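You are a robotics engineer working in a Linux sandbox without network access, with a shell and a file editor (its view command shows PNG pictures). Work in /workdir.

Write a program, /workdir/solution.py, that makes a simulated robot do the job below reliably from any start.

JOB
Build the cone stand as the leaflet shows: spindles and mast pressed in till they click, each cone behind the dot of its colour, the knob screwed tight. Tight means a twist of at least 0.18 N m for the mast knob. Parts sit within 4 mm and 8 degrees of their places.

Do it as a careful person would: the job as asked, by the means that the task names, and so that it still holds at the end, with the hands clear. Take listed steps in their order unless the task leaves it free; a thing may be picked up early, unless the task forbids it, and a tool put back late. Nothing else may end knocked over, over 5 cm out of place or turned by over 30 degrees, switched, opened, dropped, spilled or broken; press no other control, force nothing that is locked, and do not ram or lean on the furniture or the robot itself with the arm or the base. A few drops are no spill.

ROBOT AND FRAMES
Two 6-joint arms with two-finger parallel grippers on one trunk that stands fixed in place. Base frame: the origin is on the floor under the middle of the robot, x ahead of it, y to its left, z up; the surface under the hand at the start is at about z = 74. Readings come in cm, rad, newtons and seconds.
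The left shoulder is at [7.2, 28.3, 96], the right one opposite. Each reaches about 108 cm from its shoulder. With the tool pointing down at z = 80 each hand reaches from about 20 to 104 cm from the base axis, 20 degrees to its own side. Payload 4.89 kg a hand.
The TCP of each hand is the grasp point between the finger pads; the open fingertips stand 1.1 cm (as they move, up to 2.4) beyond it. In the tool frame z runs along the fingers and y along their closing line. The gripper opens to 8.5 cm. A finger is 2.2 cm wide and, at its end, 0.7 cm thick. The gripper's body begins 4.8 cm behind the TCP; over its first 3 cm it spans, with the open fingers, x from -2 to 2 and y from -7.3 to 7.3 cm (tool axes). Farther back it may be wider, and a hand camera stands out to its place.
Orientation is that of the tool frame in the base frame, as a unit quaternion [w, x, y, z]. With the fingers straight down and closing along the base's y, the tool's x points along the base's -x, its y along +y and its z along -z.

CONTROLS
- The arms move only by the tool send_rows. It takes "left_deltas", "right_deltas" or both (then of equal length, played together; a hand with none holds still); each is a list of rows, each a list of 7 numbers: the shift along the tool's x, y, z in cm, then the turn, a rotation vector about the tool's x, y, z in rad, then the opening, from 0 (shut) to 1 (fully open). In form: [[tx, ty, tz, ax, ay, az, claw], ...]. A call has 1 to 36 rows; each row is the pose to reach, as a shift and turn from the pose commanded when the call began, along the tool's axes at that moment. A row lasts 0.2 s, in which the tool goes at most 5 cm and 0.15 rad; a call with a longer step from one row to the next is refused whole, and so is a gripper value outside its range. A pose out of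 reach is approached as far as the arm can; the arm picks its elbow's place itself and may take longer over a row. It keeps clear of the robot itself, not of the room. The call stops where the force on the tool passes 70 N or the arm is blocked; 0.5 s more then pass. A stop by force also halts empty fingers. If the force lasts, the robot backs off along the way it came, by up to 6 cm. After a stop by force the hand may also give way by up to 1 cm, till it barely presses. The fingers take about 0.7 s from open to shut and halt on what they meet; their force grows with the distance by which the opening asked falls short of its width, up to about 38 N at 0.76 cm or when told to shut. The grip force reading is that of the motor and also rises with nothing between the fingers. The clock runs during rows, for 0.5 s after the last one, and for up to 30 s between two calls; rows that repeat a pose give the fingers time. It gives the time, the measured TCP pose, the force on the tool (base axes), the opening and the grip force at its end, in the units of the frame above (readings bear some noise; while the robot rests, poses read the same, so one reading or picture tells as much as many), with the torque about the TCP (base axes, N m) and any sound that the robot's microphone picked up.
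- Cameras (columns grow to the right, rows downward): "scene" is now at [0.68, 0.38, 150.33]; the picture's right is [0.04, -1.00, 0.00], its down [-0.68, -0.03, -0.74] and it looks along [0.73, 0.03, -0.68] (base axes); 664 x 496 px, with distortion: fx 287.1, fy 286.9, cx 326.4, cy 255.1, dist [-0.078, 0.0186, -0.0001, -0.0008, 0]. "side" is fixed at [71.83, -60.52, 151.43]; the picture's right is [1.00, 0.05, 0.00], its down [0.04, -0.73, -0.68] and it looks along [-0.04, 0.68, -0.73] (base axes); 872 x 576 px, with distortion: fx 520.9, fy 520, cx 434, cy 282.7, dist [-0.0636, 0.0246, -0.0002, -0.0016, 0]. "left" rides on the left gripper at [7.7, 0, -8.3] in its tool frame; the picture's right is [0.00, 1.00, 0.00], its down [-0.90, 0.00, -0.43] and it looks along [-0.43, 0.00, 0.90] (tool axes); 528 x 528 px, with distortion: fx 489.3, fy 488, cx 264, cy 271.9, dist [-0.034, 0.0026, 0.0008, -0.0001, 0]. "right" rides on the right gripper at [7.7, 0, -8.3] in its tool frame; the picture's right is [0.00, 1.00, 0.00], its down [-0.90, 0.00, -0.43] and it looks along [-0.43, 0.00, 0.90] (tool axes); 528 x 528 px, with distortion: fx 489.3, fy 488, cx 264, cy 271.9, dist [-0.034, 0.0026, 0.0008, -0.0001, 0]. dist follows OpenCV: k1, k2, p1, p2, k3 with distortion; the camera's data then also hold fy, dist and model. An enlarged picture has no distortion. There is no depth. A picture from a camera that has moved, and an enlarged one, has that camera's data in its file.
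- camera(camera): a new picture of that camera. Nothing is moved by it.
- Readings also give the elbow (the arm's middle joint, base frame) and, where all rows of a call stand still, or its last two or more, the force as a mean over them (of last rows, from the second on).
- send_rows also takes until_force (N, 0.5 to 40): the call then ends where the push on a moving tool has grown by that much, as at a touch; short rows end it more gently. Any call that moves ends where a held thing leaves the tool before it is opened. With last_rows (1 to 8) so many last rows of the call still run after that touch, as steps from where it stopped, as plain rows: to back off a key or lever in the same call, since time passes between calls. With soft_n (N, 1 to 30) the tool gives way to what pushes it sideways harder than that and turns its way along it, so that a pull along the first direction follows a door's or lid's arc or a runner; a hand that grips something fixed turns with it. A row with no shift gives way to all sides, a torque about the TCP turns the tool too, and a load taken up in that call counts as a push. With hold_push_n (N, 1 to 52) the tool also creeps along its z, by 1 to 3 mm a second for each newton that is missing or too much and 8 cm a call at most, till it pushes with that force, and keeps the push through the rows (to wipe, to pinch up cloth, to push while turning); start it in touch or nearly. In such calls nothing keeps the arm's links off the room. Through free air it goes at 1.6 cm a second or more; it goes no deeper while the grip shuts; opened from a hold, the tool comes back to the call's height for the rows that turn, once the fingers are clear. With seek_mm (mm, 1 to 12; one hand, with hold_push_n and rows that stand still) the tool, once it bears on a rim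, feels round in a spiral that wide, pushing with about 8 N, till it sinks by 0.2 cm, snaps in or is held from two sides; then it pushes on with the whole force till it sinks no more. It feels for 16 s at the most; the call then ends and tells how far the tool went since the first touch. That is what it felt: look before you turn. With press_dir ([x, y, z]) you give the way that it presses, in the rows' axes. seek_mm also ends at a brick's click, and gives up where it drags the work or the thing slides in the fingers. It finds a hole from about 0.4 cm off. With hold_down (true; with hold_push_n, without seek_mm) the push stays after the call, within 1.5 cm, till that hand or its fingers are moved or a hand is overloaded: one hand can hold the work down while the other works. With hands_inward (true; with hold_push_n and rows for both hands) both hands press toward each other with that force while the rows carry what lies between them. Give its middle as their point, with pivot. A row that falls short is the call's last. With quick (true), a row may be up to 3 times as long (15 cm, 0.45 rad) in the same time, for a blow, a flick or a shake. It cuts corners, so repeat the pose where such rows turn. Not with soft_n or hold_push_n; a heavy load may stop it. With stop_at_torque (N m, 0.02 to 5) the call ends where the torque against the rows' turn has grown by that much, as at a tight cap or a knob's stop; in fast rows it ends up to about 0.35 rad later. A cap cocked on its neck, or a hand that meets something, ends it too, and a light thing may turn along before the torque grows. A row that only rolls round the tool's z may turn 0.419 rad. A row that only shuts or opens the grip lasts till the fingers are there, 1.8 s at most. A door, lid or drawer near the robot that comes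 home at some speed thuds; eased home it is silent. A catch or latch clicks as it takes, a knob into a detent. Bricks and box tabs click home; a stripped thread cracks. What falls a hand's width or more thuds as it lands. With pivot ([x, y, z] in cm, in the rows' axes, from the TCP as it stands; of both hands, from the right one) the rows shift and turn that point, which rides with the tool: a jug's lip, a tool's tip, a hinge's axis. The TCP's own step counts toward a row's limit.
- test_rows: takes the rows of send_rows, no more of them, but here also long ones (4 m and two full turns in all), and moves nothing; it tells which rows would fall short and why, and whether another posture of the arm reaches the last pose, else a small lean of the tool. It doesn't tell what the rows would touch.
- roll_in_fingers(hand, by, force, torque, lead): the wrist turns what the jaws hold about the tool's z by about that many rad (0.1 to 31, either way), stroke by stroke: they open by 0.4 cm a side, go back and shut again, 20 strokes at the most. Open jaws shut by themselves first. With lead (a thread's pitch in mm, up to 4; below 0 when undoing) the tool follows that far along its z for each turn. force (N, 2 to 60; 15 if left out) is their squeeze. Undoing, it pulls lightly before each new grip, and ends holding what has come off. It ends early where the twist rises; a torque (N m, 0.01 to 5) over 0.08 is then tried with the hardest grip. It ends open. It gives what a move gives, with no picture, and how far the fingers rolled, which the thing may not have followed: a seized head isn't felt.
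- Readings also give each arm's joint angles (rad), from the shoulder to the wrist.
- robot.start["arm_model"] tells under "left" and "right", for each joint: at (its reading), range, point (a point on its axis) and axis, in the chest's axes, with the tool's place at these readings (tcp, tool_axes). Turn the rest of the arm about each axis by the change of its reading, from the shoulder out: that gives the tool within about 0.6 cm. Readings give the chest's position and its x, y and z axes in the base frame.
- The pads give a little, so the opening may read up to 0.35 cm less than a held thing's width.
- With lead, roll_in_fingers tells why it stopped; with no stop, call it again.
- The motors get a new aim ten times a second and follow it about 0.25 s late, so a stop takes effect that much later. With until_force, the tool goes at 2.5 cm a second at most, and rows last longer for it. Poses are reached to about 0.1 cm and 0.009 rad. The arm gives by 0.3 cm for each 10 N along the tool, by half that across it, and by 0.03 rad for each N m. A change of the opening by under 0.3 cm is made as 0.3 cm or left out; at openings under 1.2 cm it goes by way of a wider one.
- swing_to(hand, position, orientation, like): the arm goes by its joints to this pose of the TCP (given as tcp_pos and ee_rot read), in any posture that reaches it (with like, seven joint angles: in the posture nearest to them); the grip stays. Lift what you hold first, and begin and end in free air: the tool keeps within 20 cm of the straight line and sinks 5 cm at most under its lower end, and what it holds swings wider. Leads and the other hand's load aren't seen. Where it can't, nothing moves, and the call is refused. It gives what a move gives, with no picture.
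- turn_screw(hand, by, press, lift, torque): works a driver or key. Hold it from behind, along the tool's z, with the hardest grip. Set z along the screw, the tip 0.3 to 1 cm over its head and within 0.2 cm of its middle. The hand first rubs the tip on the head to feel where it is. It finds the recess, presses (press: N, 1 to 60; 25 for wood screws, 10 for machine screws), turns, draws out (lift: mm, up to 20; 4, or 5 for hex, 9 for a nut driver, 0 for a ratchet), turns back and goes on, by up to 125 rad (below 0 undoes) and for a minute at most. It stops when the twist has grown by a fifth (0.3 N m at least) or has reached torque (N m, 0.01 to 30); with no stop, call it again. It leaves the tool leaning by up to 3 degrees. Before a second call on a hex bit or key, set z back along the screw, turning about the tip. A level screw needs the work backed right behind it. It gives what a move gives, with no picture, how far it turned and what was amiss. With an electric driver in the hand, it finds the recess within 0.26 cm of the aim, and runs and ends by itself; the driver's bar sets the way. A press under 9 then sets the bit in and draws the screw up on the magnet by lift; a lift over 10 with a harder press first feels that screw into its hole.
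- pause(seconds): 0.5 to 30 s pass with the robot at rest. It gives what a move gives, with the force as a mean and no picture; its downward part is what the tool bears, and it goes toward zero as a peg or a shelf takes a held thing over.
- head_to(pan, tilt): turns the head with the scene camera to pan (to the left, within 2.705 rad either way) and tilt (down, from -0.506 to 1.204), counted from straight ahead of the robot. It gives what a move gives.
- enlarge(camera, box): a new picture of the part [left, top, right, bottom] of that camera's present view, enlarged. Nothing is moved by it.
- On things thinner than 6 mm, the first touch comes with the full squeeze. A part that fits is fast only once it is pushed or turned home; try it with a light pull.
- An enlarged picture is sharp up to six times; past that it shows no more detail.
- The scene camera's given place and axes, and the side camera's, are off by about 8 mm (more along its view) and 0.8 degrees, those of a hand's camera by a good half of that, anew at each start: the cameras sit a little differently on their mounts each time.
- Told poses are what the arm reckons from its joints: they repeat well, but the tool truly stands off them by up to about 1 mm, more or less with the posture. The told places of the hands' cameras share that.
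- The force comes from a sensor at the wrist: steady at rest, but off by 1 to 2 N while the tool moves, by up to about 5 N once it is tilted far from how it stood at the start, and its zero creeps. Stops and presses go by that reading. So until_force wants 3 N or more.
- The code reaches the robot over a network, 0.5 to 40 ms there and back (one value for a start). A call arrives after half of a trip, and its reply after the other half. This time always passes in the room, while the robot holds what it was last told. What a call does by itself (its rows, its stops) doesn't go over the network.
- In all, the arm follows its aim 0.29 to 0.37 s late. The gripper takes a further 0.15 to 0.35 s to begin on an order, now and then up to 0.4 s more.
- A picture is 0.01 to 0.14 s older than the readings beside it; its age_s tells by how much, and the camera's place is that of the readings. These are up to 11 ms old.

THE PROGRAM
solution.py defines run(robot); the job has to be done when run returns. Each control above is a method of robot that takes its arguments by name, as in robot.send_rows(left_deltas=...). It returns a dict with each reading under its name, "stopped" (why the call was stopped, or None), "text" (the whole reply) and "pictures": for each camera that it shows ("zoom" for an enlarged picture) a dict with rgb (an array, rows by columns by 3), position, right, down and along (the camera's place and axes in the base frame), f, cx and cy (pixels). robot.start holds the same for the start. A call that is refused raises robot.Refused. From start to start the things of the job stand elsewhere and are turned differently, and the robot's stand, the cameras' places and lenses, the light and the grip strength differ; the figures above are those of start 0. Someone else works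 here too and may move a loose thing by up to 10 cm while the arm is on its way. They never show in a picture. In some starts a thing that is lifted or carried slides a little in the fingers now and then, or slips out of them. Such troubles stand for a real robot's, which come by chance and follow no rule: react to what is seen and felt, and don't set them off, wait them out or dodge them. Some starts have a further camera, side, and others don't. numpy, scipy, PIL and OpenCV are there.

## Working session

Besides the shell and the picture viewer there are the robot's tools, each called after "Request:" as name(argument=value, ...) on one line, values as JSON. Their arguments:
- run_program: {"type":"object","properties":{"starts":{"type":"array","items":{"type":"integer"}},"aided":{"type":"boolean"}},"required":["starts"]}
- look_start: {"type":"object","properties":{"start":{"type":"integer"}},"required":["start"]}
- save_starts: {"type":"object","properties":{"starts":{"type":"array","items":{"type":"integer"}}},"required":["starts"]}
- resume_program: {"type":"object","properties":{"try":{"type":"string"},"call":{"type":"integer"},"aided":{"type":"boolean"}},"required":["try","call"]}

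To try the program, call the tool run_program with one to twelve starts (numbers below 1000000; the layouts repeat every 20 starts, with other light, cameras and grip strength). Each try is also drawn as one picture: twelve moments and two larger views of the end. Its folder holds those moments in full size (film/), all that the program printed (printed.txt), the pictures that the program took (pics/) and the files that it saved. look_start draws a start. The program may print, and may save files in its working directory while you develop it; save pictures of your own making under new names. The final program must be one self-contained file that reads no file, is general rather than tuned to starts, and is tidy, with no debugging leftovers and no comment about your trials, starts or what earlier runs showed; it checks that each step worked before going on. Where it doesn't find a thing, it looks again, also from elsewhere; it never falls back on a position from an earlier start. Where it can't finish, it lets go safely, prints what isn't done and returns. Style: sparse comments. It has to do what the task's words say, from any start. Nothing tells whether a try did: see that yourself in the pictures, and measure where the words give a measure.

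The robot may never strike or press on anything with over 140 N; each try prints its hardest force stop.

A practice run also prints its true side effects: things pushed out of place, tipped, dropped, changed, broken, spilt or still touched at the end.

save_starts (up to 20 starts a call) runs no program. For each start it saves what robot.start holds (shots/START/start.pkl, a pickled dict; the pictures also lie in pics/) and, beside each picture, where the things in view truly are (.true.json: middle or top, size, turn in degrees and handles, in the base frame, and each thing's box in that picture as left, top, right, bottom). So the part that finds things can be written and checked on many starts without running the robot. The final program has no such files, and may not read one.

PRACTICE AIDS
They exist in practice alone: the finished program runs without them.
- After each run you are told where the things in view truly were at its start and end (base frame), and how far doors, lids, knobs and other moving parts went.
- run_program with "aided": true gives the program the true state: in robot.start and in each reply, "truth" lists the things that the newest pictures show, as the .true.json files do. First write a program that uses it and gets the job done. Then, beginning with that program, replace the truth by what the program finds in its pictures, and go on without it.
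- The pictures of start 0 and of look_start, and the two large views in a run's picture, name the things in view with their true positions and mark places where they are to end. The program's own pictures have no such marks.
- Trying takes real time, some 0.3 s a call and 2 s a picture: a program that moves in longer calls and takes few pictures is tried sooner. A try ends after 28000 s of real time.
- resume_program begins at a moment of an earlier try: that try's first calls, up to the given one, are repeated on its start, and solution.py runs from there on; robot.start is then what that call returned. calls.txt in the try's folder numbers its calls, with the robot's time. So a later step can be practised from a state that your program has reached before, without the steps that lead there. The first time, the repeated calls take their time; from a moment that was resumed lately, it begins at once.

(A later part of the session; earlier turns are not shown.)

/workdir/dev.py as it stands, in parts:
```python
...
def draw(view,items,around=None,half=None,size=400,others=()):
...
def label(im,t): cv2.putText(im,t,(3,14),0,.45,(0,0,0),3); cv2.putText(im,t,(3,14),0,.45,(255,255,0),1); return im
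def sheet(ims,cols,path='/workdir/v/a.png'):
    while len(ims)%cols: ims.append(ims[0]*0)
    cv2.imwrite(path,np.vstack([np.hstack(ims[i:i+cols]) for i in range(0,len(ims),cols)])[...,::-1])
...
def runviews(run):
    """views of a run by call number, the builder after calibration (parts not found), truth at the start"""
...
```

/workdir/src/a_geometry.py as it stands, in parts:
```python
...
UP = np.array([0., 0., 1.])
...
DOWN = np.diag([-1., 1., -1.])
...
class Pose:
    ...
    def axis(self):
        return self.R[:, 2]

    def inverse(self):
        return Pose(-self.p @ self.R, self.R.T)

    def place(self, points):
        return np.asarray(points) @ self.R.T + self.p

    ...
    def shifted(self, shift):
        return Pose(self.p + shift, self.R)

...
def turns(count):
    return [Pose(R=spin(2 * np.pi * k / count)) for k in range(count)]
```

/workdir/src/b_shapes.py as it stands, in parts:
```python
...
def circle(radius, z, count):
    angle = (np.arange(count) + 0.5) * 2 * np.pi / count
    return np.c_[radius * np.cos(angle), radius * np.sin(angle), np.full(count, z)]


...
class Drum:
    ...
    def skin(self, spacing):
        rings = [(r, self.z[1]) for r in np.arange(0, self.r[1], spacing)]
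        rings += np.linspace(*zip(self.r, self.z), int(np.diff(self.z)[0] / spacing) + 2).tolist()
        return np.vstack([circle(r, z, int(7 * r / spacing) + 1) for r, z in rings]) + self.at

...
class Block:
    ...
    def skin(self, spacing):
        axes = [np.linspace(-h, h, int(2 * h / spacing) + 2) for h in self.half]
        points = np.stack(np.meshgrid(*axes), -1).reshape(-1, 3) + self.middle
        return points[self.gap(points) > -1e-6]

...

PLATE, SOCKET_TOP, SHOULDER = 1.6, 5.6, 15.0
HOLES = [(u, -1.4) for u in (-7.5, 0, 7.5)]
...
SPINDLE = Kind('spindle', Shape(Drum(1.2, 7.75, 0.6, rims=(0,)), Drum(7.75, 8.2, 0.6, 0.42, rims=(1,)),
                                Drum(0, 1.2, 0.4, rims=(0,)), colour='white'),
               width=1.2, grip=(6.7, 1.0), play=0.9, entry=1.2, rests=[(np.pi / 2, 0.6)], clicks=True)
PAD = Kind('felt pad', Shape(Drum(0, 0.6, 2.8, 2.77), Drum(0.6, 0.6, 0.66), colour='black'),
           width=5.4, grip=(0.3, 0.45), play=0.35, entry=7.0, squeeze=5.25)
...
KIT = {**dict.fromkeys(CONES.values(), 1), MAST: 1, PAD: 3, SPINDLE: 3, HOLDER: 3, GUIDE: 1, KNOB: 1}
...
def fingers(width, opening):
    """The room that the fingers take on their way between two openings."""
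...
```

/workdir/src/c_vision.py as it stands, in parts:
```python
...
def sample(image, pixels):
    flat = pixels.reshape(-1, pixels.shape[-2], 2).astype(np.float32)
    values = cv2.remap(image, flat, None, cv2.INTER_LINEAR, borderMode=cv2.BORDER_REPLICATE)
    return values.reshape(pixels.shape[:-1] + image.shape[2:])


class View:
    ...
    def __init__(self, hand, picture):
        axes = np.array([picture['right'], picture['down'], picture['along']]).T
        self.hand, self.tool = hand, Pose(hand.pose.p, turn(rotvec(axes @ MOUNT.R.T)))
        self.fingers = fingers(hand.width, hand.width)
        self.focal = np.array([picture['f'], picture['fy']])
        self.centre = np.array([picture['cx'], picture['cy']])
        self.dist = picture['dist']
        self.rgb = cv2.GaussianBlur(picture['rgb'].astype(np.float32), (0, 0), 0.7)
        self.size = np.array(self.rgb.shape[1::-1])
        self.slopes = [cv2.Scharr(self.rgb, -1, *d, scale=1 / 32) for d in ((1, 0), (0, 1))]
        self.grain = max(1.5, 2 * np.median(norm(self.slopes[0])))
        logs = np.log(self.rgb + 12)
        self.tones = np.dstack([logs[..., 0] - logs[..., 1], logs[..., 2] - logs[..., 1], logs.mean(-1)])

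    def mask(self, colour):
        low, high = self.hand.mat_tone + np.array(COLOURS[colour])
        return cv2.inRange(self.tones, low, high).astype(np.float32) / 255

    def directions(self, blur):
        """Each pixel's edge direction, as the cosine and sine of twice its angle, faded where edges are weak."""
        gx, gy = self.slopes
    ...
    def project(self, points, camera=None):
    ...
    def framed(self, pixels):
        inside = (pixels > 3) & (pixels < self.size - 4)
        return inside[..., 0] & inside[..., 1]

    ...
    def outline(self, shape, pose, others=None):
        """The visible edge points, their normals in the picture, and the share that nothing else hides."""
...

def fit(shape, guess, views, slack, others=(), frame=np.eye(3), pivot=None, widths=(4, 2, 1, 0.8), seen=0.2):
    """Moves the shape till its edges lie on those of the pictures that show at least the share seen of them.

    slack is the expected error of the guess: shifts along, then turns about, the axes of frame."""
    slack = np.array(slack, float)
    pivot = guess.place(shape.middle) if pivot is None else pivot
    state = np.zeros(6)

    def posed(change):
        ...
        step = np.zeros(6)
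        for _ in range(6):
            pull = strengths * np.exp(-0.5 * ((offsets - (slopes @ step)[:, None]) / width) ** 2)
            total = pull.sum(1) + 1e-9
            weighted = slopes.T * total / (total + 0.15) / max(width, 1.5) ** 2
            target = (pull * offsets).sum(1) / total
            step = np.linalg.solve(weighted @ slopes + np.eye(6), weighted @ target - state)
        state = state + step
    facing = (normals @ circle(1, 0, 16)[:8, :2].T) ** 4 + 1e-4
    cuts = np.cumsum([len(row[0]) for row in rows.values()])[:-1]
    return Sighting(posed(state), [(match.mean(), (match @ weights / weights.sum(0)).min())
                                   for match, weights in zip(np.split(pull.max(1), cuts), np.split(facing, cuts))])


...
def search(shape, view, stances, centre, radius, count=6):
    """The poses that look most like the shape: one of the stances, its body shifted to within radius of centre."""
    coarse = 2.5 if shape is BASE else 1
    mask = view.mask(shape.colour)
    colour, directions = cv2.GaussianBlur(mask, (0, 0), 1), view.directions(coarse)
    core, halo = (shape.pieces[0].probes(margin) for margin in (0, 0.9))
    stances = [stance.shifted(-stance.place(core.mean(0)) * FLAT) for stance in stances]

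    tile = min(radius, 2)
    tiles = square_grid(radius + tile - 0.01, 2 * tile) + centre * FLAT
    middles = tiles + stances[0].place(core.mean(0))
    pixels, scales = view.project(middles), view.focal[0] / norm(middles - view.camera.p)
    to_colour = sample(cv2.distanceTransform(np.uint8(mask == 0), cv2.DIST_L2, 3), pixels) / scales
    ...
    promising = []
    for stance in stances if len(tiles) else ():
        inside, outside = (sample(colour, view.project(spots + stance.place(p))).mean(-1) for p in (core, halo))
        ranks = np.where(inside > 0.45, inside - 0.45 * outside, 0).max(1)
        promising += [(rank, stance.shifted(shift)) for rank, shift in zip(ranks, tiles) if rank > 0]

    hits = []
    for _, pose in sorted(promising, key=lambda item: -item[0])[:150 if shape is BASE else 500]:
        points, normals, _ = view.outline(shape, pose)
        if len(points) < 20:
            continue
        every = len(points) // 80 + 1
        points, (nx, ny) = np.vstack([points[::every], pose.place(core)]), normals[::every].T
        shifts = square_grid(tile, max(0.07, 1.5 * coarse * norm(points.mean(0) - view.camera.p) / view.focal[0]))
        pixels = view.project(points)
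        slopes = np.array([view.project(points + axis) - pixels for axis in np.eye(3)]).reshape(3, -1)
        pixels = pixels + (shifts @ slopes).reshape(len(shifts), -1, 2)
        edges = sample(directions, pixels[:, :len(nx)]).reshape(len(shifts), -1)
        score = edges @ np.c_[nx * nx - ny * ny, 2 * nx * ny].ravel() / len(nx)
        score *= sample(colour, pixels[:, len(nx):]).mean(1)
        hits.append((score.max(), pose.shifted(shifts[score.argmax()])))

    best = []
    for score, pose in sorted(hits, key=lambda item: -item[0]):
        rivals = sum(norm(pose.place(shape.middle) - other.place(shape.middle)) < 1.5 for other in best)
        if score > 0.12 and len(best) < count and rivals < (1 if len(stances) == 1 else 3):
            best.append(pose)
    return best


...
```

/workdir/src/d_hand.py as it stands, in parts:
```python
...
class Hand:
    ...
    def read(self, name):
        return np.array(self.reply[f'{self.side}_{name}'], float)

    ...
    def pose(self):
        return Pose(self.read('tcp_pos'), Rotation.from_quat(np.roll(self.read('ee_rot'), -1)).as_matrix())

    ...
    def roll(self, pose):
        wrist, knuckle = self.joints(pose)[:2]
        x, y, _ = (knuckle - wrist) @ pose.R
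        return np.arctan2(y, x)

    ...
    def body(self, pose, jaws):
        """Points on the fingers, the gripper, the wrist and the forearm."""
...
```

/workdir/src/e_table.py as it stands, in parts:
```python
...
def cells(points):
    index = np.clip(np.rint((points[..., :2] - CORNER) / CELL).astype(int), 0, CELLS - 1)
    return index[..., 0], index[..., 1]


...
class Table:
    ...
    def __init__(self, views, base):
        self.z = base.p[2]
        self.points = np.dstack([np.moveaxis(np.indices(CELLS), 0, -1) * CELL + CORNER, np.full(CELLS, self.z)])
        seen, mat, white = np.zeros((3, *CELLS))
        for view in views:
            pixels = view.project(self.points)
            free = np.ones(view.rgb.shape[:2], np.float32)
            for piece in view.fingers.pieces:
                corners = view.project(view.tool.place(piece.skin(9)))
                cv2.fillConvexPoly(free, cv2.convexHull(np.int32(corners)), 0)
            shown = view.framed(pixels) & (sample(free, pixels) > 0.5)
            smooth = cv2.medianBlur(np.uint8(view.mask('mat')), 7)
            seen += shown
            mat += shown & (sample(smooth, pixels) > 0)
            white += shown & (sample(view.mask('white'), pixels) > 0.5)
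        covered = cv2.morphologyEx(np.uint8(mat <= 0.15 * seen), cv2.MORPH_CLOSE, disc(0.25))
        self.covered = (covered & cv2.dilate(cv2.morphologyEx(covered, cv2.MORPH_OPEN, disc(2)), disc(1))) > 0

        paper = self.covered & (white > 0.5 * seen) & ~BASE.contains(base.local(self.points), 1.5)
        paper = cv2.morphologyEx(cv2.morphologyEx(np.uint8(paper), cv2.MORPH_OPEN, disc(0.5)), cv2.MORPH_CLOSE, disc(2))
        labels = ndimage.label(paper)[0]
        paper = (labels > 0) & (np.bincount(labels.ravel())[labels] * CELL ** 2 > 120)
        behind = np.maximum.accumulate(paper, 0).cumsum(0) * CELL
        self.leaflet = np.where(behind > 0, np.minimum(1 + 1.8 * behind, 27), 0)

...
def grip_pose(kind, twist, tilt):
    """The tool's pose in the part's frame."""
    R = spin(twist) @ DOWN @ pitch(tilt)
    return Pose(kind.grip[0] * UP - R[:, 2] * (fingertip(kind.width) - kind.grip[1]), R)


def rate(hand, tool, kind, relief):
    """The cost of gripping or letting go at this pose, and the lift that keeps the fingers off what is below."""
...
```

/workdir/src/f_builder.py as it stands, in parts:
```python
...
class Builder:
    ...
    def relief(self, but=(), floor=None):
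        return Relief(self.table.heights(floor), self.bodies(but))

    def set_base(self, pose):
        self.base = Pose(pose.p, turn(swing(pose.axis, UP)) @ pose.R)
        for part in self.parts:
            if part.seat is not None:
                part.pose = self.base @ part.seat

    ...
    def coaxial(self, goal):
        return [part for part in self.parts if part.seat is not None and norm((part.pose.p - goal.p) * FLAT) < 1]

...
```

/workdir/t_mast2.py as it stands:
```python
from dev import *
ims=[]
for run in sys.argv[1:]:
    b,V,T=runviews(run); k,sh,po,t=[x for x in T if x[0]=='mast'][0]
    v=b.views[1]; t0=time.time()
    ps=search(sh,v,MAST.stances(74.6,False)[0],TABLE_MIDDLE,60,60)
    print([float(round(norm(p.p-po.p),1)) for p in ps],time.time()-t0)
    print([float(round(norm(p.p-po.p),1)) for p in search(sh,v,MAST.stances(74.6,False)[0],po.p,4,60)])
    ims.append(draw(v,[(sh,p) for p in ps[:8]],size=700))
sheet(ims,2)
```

View /workdir/v/a.png

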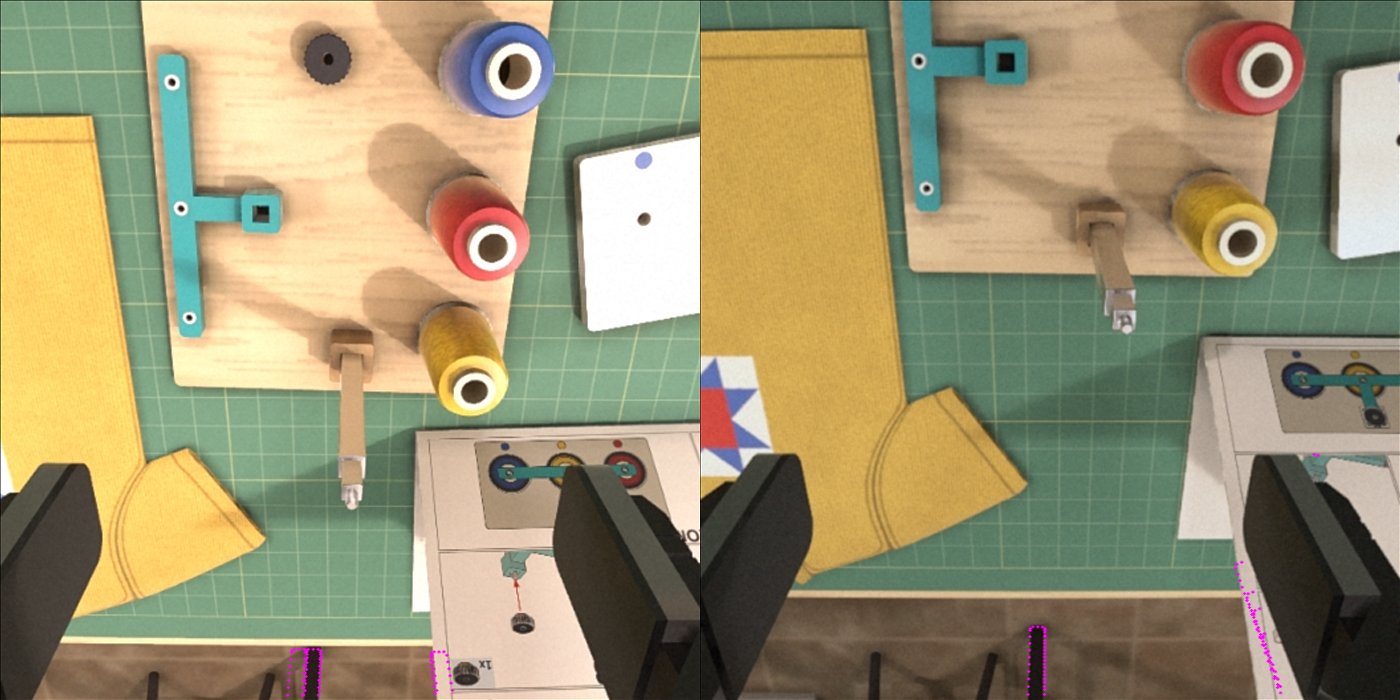

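```bash
cd /workdir && python3 - <<'E'
s=open('src/c_vision.py').read()
def rep(a,b):
    global s
    assert s.count(a)>=1,a
    s=s.replace(a,b)
rep('''        self.tones = np.dstack([logs[..., 0] - logs[..., 1], logs[..., 2] - logs[..., 1], logs.mean(-1)])
''','''        self.tones = np.dstack([logs[..., 0] - logs[..., 1], logs[..., 2] - logs[..., 1], logs.mean(-1)])

    def past_fingers(self):
        free = np.ones(self.rgb.shape[:2], np.float32)
        for piece in self.fingers.pieces:
            cv2.fillConvexPoly(free, cv2.convexHull(np.int32(self.project(self.tool.place(piece.skin(9))))), 0)
        return free
''')
rep('''    mask = view.mask(shape.colour)
    colour,''','''    mask = view.mask(shape.colour) * view.past_fingers()
    colour,''')
rep('''        points, normals, _ = view.outline(shape, pose)
        if len(points) < 20:
            continue
        every = len(points) // 80 + 1
        points, (nx, ny) = np.vstack([points[::every], pose.place(core)]), normals[::every].T
''','''        points, normals, share = view.outline(shape, pose)
        if len(points) < 20 or share < 0.4:
            continue
        every = len(points) // 80 + 1
        points, normals = np.vstack([points[::every], pose.place(core)]), normals[::every]
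        (nx, ny), weights = normals.T, by_direction(normals)
''')
rep('''        score = edges @ np.c_[nx * nx - ny * ny, 2 * nx * ny].ravel() / len(nx)
        score *= sample(colour, pixels[:, len(nx):]).mean(1)
''','''        agreement = edges * np.c_[nx * nx - ny * ny, 2 * nx * ny].ravel() @ np.repeat(weights / weights.sum(0), 2, 0)
        score = (agreement.mean(1) + agreement.min(1)) / 2 * share * sample(colour, pixels[:, len(nx):]).mean(1)
''')
rep('''    facing = (normals @ circle(1, 0, 16)[:8, :2].T) ** 4 + 1e-4
''','''    facing = by_direction(normals)
''')
rep('''def fit(shape''','''def by_direction(normals):
    """How much each edge point counts toward each of eight directions in the picture."""
    return (normals @ circle(1, 0, 16)[:8, :2].T) ** 4 + 1e-4


def fit(shape''')
rep("if score > 0.12 and","if score > 0.08 and")
open('src/c_vision.py','w').write(s)
s=open('src/e_table.py').read()
rep('''            free = np.ones(view.rgb.shape[:2], np.float32)
            for piece in view.fingers.pieces:
                corners = view.project(view.tool.place(piece.skin(9)))
                cv2.fillConvexPoly(free, cv2.convexHull(np.int32(corners)), 0)
            shown = view.framed(pixels) & (sample(free, pixels) > 0.5)
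''','''            shown = view.framed(pixels) & (sample(view.past_fingers(), pixels) > 0.5)
''')
open('src/e_table.py','w').write(s)
E
python3 t_mast2.py runs/014_start7 runs/014_start16 | cut -c1-150
cat > t_pad.py <<'E'
from dev import *
ims=[]
for run,items in (('runs/014_start7',[(122,1.9,-.04),(153,1.93,0),(176,1.86,.08)]),('runs/014_start16',[(124,1.93,.06),(143,1.81,-.06),(162,2.25,-.06)])):
    b,V,T=runviews(run)
    for i,z,x in items:
        v=V[i]; held=v.tool@Pose([x,0,z],DOWN)
        ims.append(label(draw(v,[(PAD.shape,held)],held.place([0,0,.3]),4,500),str(i)))
sheet(ims,3)
# plan failure
b.parts=[p for p in b.parts]
for kind in KIT:
    ps=[po for k,sh,po,t in T if sh is kind.shape]
    for p,po in zip([p for p in b.parts if p.kind is kind],ps): p.pose=po
for p,h in zip([p for p in b.parts if p.kind is SPINDLE],HOLES): p.seat=Pose((*h,.4))
b.set_base(b.base)
goal=b.base@Pose((*HOLES[0],PLATE)); there=b.relief(b.coaxial(goal))
for h in b.hands:
  for a in turns(12):
    tool=goal@a@grip_pose(PAD,0,0); pts=h.body(tool,fingers(PAD.width,PAD.opening)); d=there.layers[cells(pts)][:,0]-pts[:,2]
    print(h.side,rate(h,tool,PAD,there),'%.2f'%d.max(),pts[d.argmax()],h.roll(tool))
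im=np.uint8(np.clip((there.layers[...,0]-74)*25,0,255)); cv2.imwrite('v/b.png',cv2.resize(cv2.applyColorMap(im[::-1,::-1],cv2.COLORMAP_JET),None,fx=2,fy=2))
E
python3 t_pad.py
```

```text
[0.3, 19.4, 0.5, 23.3, 23.3, 20.1, 26.3, 8.7, 19.2, 12.6, 19.1, 16.6, 21.9, 19.1, 18.8, 17.0, 19.1, 0.5, 19.4, 26.0, 17.1, 26.2, 17.1, 15.4, 12.7, 5.7
[0.4, 1.0, 0.5, 3.8, 2.1, 6.9, 4.0, 4.4]
[0.3, 0.3, 0.3, 12.9, 12.1, 30.9, 16.5, 12.0, 30.7, 13.2, 34.0, 16.5, 39.7, 8.6, 8.5, 33.5, 35.3, 8.6, 31.9, 17.9, 27.4, 9.9, 15.6, 34.1, 5.0, 19.1, 3
[0.2, 0.3, 0.2, 2.5, 2.4, 6.8]
left (np.float64(1.5495999539441179), np.float64(0.34999724557146406)) 0.25 [58.363  7.989 75.456] -1.0701852981106459
left (np.float64(1.471060137603356), np.float64(0.3499972455713788)) 0.25 [58.741  5.748 75.456] -0.546586522512347
left (np.float64(3.2925203212613647), np.float64(0.3499972455710946)) 0.25 [60.188  3.996 75.456] -0.022987746914048264
left (inf, 0) 3.03 [63.783  1.007 79.356] 0.5006110286842506
left (np.float64(3.442703629868137), np.float64(0.3499972455712935)) 0.25 [59.201 10.179 75.456] 1.0242098042825494
left (np.float64(2.021243446209408), np.float64(0.34999724557144984)) 0.25 [58.371  8.064 75.456] 1.5478085798808485
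left (np.float64(1.6997832625493932), np.float64(0.34999724557146406)) 0.25 [58.363  7.989 75.456] 2.0714073554791472
left (np.float64(1.7783231334301566), np.float64(0.3499972455713788)) 0.25 [58.741  5.748 75.456] 2.5950061310774464
left (inf, 0) 0.25 [60.188  3.996 75.456] 3.1186049066757446
left (inf, 0) 3.03 [63.783  1.007 79.356] -2.6409816249055424
left (np.float64(3.606679586621841), np.float64(0.3499972455712935)) 0.25 [59.201 10.179 75.456] -2.1173828493072433
left (np.float64(2.028139770283623), np.float64(0.34999724557144984)) 0.25 [58.371  8.064 75.456] -1.5937840737089453
right (np.float64(1.7685604681127003), np.float64(0.34999724557146406)) 0.25 [58.363  7.989 75.456] -1.9516547512041231
right (np.float64(1.6900206517719387), np.float64(0.3499972455713788)) 0.25 [58.741  5.748 75.456] -1.4280559756058244
right (np.float64(3.511480835429947), np.float64(0.3499972455710946)) 0.25 [60.188  3.996 75.456] -0.9044572000075257
right (inf, 0) 3.03 [63.783  1.007 79.356] -0.38085842440922674
right (np.float64(3.3972233081086762), np.float64(0.3499972455712935)) 0.25 [59.201 10.179 75.456] 0.14274035118907202
right (np.float64(1.9757631244499478), np.float64(0.34999724557144984)) 0.25 [58.371  8.064 75.456] 0.6663391267873713
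right (np.float64(1.6543029407899326), np.float64(0.34999724557146406)) 0.25 [58.363  7.989 75.456] 1.18993790238567
right (np.float64(1.7328428116706958), np.float64(0.3499972455713788)) 0.25 [58.741  5.748 75.456] 1.7135366779839687
right (np.float64(3.711382604327474), np.float64(0.3499972455710946)) 0.25 [60.188  3.996 75.456] 2.237135453582267
right (inf, 0) 3.03 [63.783  1.007 79.356] 2.7607342291805663
right (inf, 0) 0.25 [59.201 10.179 75.456] -2.9988523024007208
right (np.float64(2.2471002844522054), np.float64(0.34999724557144984)) 0.25 [58.371  8.064 75.456] -2.4752535268024225
```

View /workdir/v/a.png

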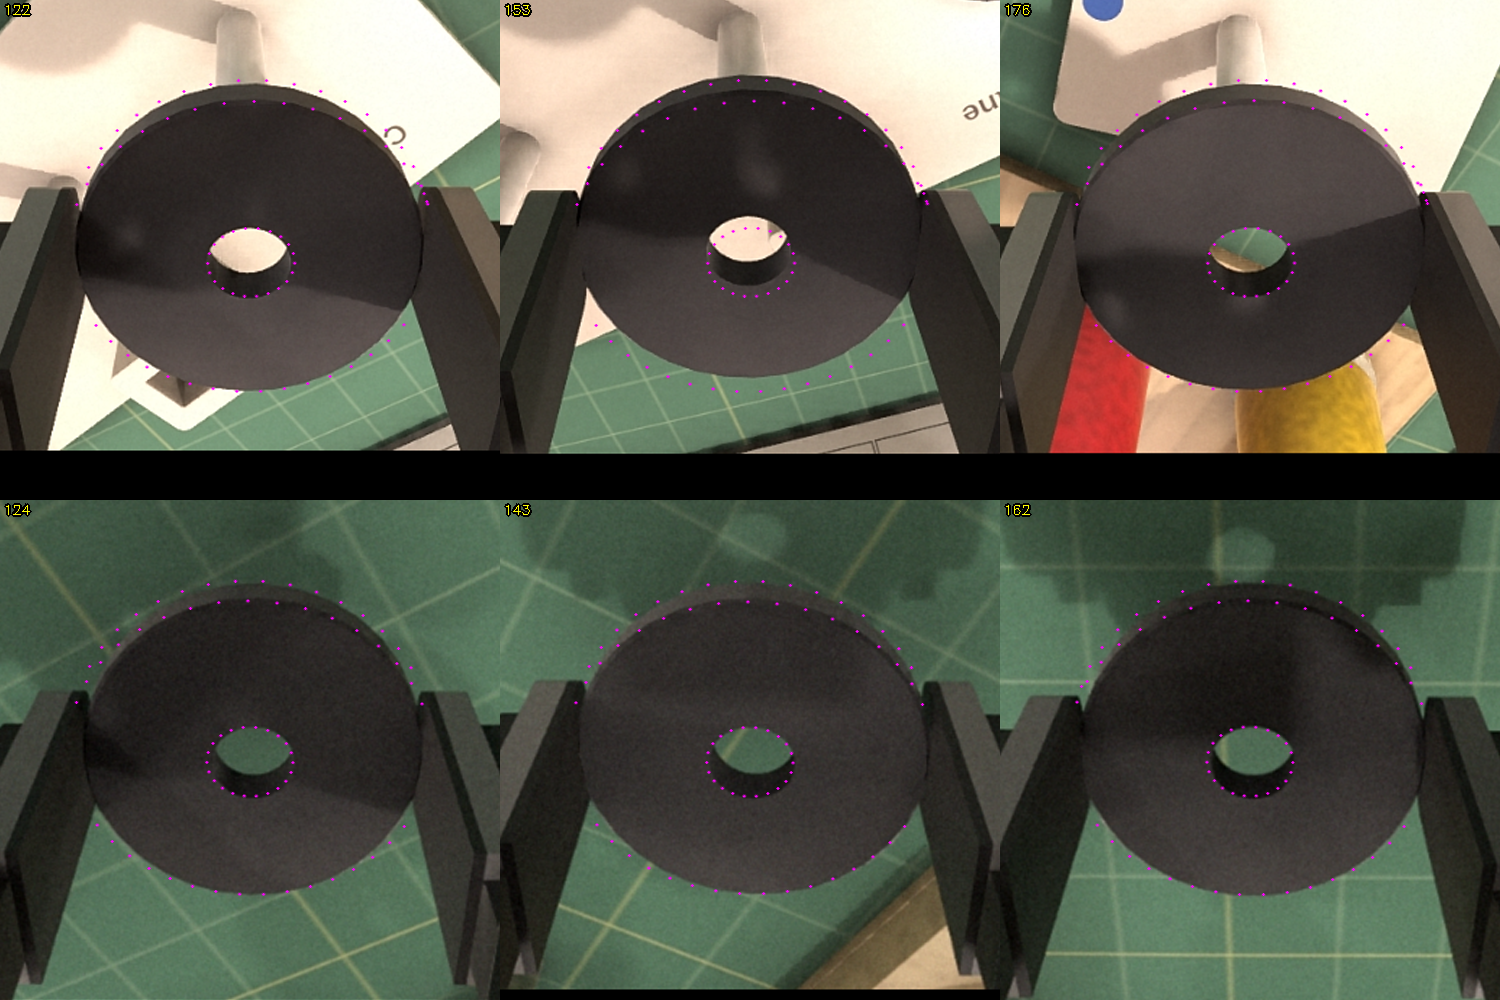

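View /workdir/v/b.png

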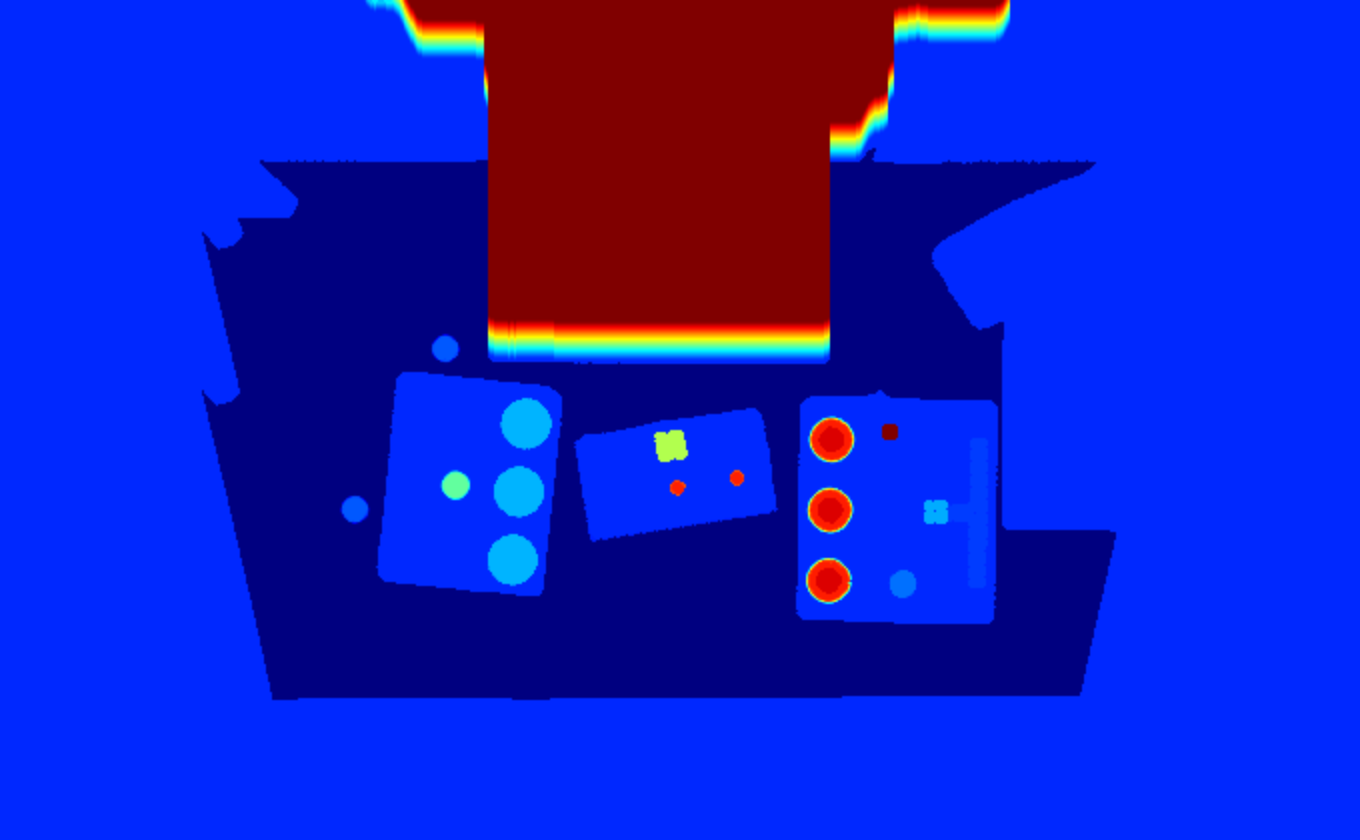

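```bash
cd /workdir && sed -n '/^172 /,/^180 /p' runs/014_start16/log.txt | cut -c1-330; echo; sed -n '/^ 38 .*plan/,/^ 64 /p' runs/014_start7/log.txt | grep mv | cut -c1-330;  sed -n '/^251 .*plan/,/^275 /p' runs/014_start7/log.txt | grep mv | cut -c1-300
```

```text
172 320.7   cam left 38
172 320.7 examine felt pad [54.94 20.9  76.5 ] ax[0. 0. 1.] yaw-15 m[0.51 0.52] w[0.46 0.46] tint1.00 (0.1s)
173 322.1   mv l 3 [ 0.02 -0.01  0.   -0.01 -0.    0.    0.84] -> [54.97 20.86 79.85] F [-0.3 -0.3 -0.1] Tz -0.01 w 7.08
174 323.4   mv l 3 [ 0.04  0.03 -0.1   0.    0.    0.    0.84] -> [54.96 20.96 79.94] F [-0.3 -0.1 -0.3] Tz -0.02 w 7.08
175 324.8   mv l 3 [ 0.   -0.06 -0.01  0.    0.    0.    0.84] -> [54.87 20.89 80.04] F [-0.2  0.1  0. ] Tz 0.0 w 7.08
176 327.1   mv l 7 [ 0.01 -0.01  1.7   0.    0.    0.    0.84] until_force=5 -> [54.91 20.89 78.33] F [ 0.2 -0.3 -0.3] Tz 0.01 w 7.08
177 329.1   mv l 1 [0.   0.   0.   0.   0.   0.   0.62] -> [54.9  20.89 78.28] F [-0.1 -0.6  0. ] Tz 0.01 w 6.15 stopped in row 1 (left hand): the held thing left the tool; the commanded pose is now the measured one
177 329.1 !! take Trouble the felt pad is not between the fingers
178 330.4   mv l 1 [0.  0.  0.  0.  0.  0.  0.9] -> [54.9  20.89 78.28] F [-0.2 -0.3 -0.2] Tz 0.01 w 7.63
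179 332.1   mv l 5 [ -0.04   0.03 -10.     0.     0.     0.     0.9 ] -> [54.91 20.88 88.3 ] F [-0.2 -0.1 -0.2] Tz 0.0 w 7.63
179 332.1 recover ok (0.0s)
179 332.1 plan ('felt pad', None) (0.4s)
179 332.1 plan ('felt pad', ('left', '[54.94 20.9  78.34] ax[-0. -0. -1.] yaw-150')) (0.3s)
180 335.2   mv l 8 [-0.02  0.02  0.8   0.    0.   -0.79  0.84] -> [54.89 20.88 87.45] F [ 0.1 -0.2 -0.4] Tz 0.0 w 7.13

 39  97.9   mv r 4 [-0.01 -1.25 -3.41 -0.    0.   -0.    1.  ] -> [ 57.82   1.52 102.05] F [-0.8 -2.   1.1] Tz 0.06 w 8.53
 40 102.1   mv r 18 [ 33.64 -41.97   7.75  -0.34   0.07   0.37   1.  ] -> [ 41.8  -49.99 108.89] F [ 0.2 -0.7 -0.1] Tz 0.0 w 8.53
 41 105.4   mv l 13 [-25.17 -19.52  18.98  -0.     0.    -0.     0.34] -> [67.21 30.45 89.99] F [ 0.2  0.3 -0.3] Tz -0.02 w 2.92
 43 106.7   mv l 3 [ 0.   -0.09  0.   -0.    0.   -0.    0.34] -> [67.21 30.36 89.98] F [-0.2  0.1 -0.2] Tz -0.02 w 2.92
 44 109.1   mv l 4 [0.   0.   4.03 0.   0.   0.   0.34] until_force=7 -> [67.19 30.34 85.95] F [ 0.1 -0.1  0. ] Tz 0.01 w 2.92
 46 110.5   mv l 3 [-0.07  0.02  0.   -0.    0.   -0.    0.34] -> [67.19 30.34 85.95] F [ 0.3 -0.1  0.2] Tz 0.01 w 2.92
 47 111.7   mv l 3 [-0.07  0.02 -0.    0.    0.    0.    0.34] -> [67.29 30.44 85.96] F [ 0.1 -0.2 -0.2] Tz 0.0 w 2.92
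 48 112.9   mv l 3 [ 0.03 -0.08  0.01  0.    0.    0.    0.34] -> [67.3  30.35 85.97] F [-0.2 -0.1 -0.1] Tz 0.01 w 2.92
 49 115.9   mv l 8 [0.   0.01 3.42 0.   0.   0.   0.34] until_force=5 -> [67.3  30.32 82.52] F [ 0.1 -0.6 -0.1] Tz 0.0 w 2.92
 50 117.1   mv l 1 [0. 0. 0. 0. 0. 0. 0.] -> [67.3  30.32 82.52] F [-0.1 -0.6 -0.1] Tz 0.0 w 1.19
 51 119.0   mv l 6 [  0.02   0.   -11.08   0.    -0.    -0.     0.  ] -> [67.34 30.33 93.6 ] F [-0.5  0.1 -0.3] Tz -0.02 w 1.19
 52 121.6   mv l 10 [  0.39 -25.98   0.05  -0.     0.     0.33   0.  ] -> [66.97  4.33 93.53] F [ 0.  -0.1 -0.6] Tz -0.03 w 1.19
 53 123.2   mv l 5 [-0.17  0.07  7.83 -0.   -0.   -0.    0.  ] -> [67.21  4.43 85.64] F [-0.2 -0.3 -0.3] Tz 0.0 w 1.19
 55 124.7   mv l 3 [ 0.23 -0.19  1.34  0.    0.   -0.01  0.  ] -> [66.9   4.35 84.32] F [-0.1 -0.4 -0.4] Tz -0.03 w 1.19
 56 125.9   mv l 3 [-0.04 -0.03  0.02  0.    0.    0.    0.  ] -> [66.98  4.26 84.29] F [-0.1 -0.4 -0.3] Tz -0.02 w 1.19
 57 127.1   mv l 3 [ 0.06  0.03 -0.01  0.    0.    0.    0.  ] -> [66.9   4.35 84.32] F [ 0.2 -0.4 -0.5] Tz -0.03 w 1.19
 58 129.7   mv l 10 [-0.   -0.    1.22  0.    0.    0.    0.  ] until_force=5 -> [66.93  4.34 83.09] F [-0.3 -0.2  0.2] Tz 0.0 w 1.19
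 59 131.5   mv l 6 [-0.   -0.    0.69  0.    0.    0.    0.  ] until_force=5 -> [66.92  4.33 82.53] F [ 0.4 -0.3  2.9] Tz -0.01 w 1.19
 60 133.8   mv l 8 [0. 0. 0. 0. 0. 0. 0.] hold_push_n=15 -> [66.98  4.33 82.41] F [ 0.2  1.4 13. ] Tz 0.0 w 1.19 heard: snap
 61 135.8   mv l 1 [0.   0.   0.   0.   0.   0.   0.34] -> [67.    4.34 82.42] F [ 0.  -0.3  0.7] Tz 0.0 w 2.83
 62 137.2   mv l 4 [-0.01  0.01 -5.63  0.    0.    0.    0.34] -> [66.91  4.34 87.41] F [-0.6 -0.2 -0.5] Tz -0.03 w 2.83
 63 138.4   mv l 3 [-0.09  0.03 -0.63  0.    0.    0.    0.34] -> [67.01  4.36 88.04] F [-0.8 -0.5 -0.4] Tz -0.04 w 2.83
252 433.6   mv l 7 [ -0.08  -0.   -17.07  -0.     0.     0.     0.55] -> [ 69.99 -10.32 102.  ] F [-0.8 -0.2 -0.2] Tz -0.01 w 4.67
253 438.6   mv l 22 [63.58 19.38 -7.29 -0.    0.   -0.84  0.55] -> [ 42.15  50.03 109.1 ] F [-0.3 -0.5 -0.8] Tz 0.0 w 4.67
254 442.2   mv r 15 [-28.01  28.12  18.63   0.     0.01  -0.     0.76] -> [ 69.99 -21.84  90.4 ] F [-0.7 -0.4 -0.7] Tz 0.0 w 6.51
256 443.6   mv r 3 [ 0.08  0.06 -0.   -0.01  0.   -0.    0.76] -> [ 69.88 -21.76  90.38] F [-0.5 -1.2 -0.3] Tz -0.01 w 6.51
257 446.0   mv r 4 [ 0.01 -0.02  4.01  0.    0.    0.    0.76] until_force=7 -> [ 69.88 -21.78  86.35] F [ 0.5 -0.6  0.1] Tz 0.01 w 6.51
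259 447.4   mv r 3 [-0.02 -0.01 -0.    0.    0.    0.    0.76] -> [ 69.88 -21.78  86.36] F [ 0.5 -0.8  0.1] Tz 0.0 w 6.51
260 448.6   mv r 3 [-0.02 -0.01  0.01  0.    0.    0.    0.76] -> [ 69.88 -21.78  86.36] F [ 0.5 -0.7  0.2] Tz 0.02 w 6.51
261 449.8   mv r 3 [-0.02 -0.01  0.01  0.    0.    0.    0.76] -> [ 69.88 -21.78  86.36] F [ 0.3 -0.7  0.2] Tz 0.02 w 6.51
262 452.9   mv r 8 [ 0.   -0.01  3.72  0.    0.    0.    0.76] until_force=5 -> [ 69.93 -21.85  82.68] F [ 0.1 -0.7 -0.6] Tz 0.02 w 6.51
263 454.7   mv r 1 [0. 0. 0. 0. 0. 0. 0.] -> [ 69.93 -21.85  82.71] F [ 0.1 -1.6  2.3] Tz 0.03 w 4.75
264 456.6   mv r 6 [ -0.02   0.06 -10.6    0.     0.     0.     0.  ] -> [ 69.94 -21.8   93.23] F [-0.3 -0.6 -0.4] Tz 0.02 w 4.75
265 459.2   mv r 10 [ 3.   26.19  0.03  0.   -0.   -0.99  0.  ] -> [66.98  4.41 93.27] F [ 0.  -1.3 -0.8] Tz -0.01 w 4.75
266 460.4   mv r 3 [ 0.04  0.02  0.8   0.   -0.   -0.    0.  ] -> [66.94  4.4  92.47] F [ 0.  -0.9 -0.8] Tz 0.0 w 4.75
268 462.1   mv r 3 [-0.01 -0.08  1.54 -0.01  0.01  0.    0.  ] -> [66.98  4.32 90.9 ] F [ 0.1 -0.9 -0.5] Tz -0.01 w 4.75
269 463.3   mv r 3 [-0.07 -0.01 -0.03  0.   -0.01  0.    0.  ] -> [67.07  4.43 90.92] F [ 0.1 -0.9 -0.8] Tz -0.03 w 4.75
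270 464.5   mv r 3 [ 0.07  0.01 -0.01  0.   -0.01  0.    0.  ] -> [66.98  4.35 90.94] F [ 0.1 -1.1 -0.7] Tz -0.02 w 4.75
271 467.1   mv r 10 [0.01 0.   1.21 0.   0.   0.   0.  ] until_force=5 -> [66.98  4.37 89.75] F [-0.2 -0.6 -1. ] Tz 0.0 w 4.75
272 470.9   mv r 8 [0.03 0.02 5.92 0.   0.   0.   0.  ] until_force=5 -> [67.    4.38 84.02] F [-0.4 -1.1  3.4] Tz 0.02 w 4.75
273 472.1   mv r 1 [0.   0.   0.   0.   0.   0.   0.76] -> [67.01  4.38 83.81] F [-0.2 -0.7  0. ] Tz 0.0 w 6.45
274 473.5   mv r 4 [-0.03  0.01 -6.43  0.    0.   -0.    0.76] -> [66.94  4.36 90.25] F [-0.1 -0.9 -0.1] Tz 0.0 w 6.45
```

```bash
cd /workdir && python3 - <<'E'
s=open('src/b_shapes.py').read()
def rep(a,b):
    global s
    assert s.count(a)>=1,a
    s=s.replace(a,b)
rep('''PLATE, SOCKET_TOP''','''class Squeezed:
    """A soft shape, scaled along its axes."""

    def __init__(self, shape, scale):
        self.shape, self.scale, self.middle, self.radius = shape, np.array(scale), shape.middle, shape.radius

    def edges(self, eye):
        return [vectors * self.scale for vectors in self.shape.edges(eye / self.scale)]

    def contains(self, points, margin):
        return self.shape.contains(points / self.scale, margin)


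PLATE, SOCKET_TOP''')
open('src/b_shapes.py','w').write(s)
E
cat > t_pad.py <<'E'
from dev import *
for run,items in (('runs/014_start7',[(122,1.9,-.04),(153,1.93,0),(176,1.86,.08)]),('runs/014_start16',[(124,1.93,.06),(143,1.81,-.06),(162,2.25,-.06),(191,1.85,-.02)])):
    b,V,T=runviews(run)
    for i,z,x in items:
        v=V[i]; held=v.tool@Pose([x,0,z],DOWN); out=[]
        for sx,sy in (1,.97),(1,.96),(1,.95),(1,.94),(1.01,.96),(.99,.95):
            sh=Squeezed(PAD.shape,[sx,sy,1]); axes=v.tool.R; pivot=held.place(.3*UP)
            t=fit(sh,held,[v],[0.03, 0.04, 0.03, 0.003, 0.003, 0.005], frame=axes, pivot=pivot)
            s=max((fit(sh, held.shifted(axes @ shift), [v], [0.3, 0.05, 0.3, 0.005, 0.1, 0.01], frame=axes,pivot=pivot + axes @ shift, widths=(10, 5, 2, 0.8)) for shift in itertools.product((-0.4, 0, 0.4), [0], (-0.4, 0, 0.5, 1))), key=lambda s: s.match)
            h=v.tool.inverse()@s.pose
            out.append('%.2f/%.2f(%+.2f %+.2f %+.2f)'%(t.match,s.match,h.p[0]-x,h.p[2]-z,h.axis[0]))
        print(i,*out)
E
python3 t_pad.py
```

```text
Traceback (most recent call last):
  File "/workdir/t_pad.py", line 1, in <module>
    from dev import *
  File "/workdir/dev.py", line 3, in <module>
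    for f in sorted(glob.glob('/workdir/src/*.py')): exec(compile(open(f).read(),f,'exec'))
                                                          ~~~~~~~^^^^^^^^^^^^^^^^^^^^^^^^^
  File "/workdir/src/b_shapes.py", line 141
    BASE = Shape(Block(0, PLATE, 23, 12), Block(class Squeezed:
                                                ^^^^^
SyntaxError: invalid syntax
```

```bash
cd /workdir && python3 - <<'E'
s=open('src/b_shapes.py').read()
a=s.index('class Squeezed'); blk=s[a:s.index('PLATE, SOCKET_TOP')]
first=s[:a+len(blk)]; rest=s[a+len(blk):].replace(blk,'')
open('src/b_shapes.py','w').write(first+rest)
E
cat > ed.py <<'E'
class F:
    def __init__(s,name):
        import glob; s.p=glob.glob('/workdir/src/%s*'%name)[0] if len(name)==1 else '/workdir/'+name; s.s=open(s.p).read()
    def __enter__(s): return s
    def __exit__(s,t,*a):
        if t is None: open(s.p,'w').write(s.s)
    def rep(s,a,b,n=1):
        assert s.s.count(a)==n,(s.s.count(a),a); s.s=s.s.replace(a,b)
    def span(s,a,b,new):
        assert s.s.count(a)==1,(s.s.count(a),a); i=s.s.index(a); j=s.s.index(b,i+1) if b else len(s.s); s.s=s.s[:i]+new+s.s[j:]
E
git init -q 2>/dev/null; git add src *.py >/dev/null 2>&1; git -c user.name=x -c user.email=x commit -qm draft; python3 t_pad.py
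```

```text
122 0.36/0.54(-0.19 +0.21 +0.01) 0.42/0.53(-0.13 +0.13 +0.00) 0.43/0.51(-0.07 +0.06 -0.01) 0.41/0.47(-0.01 -0.01 -0.02) 0.37/0.52(-0.16 +0.18 -0.00) 0.50/0.53(-0.05 +0.05 +0.00)
153 0.30/0.51(-0.04 +0.31 -0.01) 0.34/0.44(+0.00 +0.27 -0.01) 0.35/0.45(+0.11 +0.16 -0.01) 0.34/0.46(+0.22 +0.03 -0.03) 0.30/0.46(+0.05 +0.23 -0.02) 0.38/0.43(+0.12 +0.15 -0.01)
176 0.42/0.58(-0.11 +0.12 -0.01) 0.44/0.57(-0.05 +0.04 -0.02) 0.44/0.56(+0.02 -0.05 -0.03) 0.36/0.52(+0.05 -0.10 -0.04) 0.38/0.56(-0.05 +0.04 -0.03) 0.52/0.57(+0.02 -0.04 -0.02)
124 0.33/0.47(-0.33 +0.45 +0.07) 0.36/0.46(-0.25 +0.33 +0.05) 0.38/0.46(-0.15 +0.18 +0.02) 0.45/0.48(-0.10 +0.11 +0.01) 0.34/0.47(-0.22 +0.27 +0.02) 0.40/0.45(-0.11 +0.13 +0.02)
143 0.35/0.37(-0.01 -0.00 +0.01) 0.36/0.40(+0.11 -0.13 -0.00) 0.33/0.41(+0.16 -0.19 -0.01) 0.32/0.40(+0.18 -0.22 -0.01) 0.36/0.42(+0.09 -0.11 -0.01) 0.33/0.37(+0.14 -0.17 +0.00)
162 0.45/0.52(-0.15 +0.18 +0.02) 0.50/0.54(-0.08 +0.08 +0.01) 0.53/0.54(-0.02 +0.00 -0.00) 0.49/0.52(+0.06 -0.10 -0.01) 0.46/0.54(-0.10 +0.11 +0.00) 0.52/0.54(-0.01 -0.00 +0.01)
191 0.37/0.41(-0.11 +0.12 +0.02) 0.40/0.40(-0.03 +0.03 +0.02) 0.39/0.42(+0.06 -0.08 +0.01) 0.37/0.44(+0.12 -0.15 +0.00) 0.41/0.43(-0.01 +0.00 +0.01) 0.37/0.39(+0.04 -0.07 +0.02)bash: git: command not found
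```

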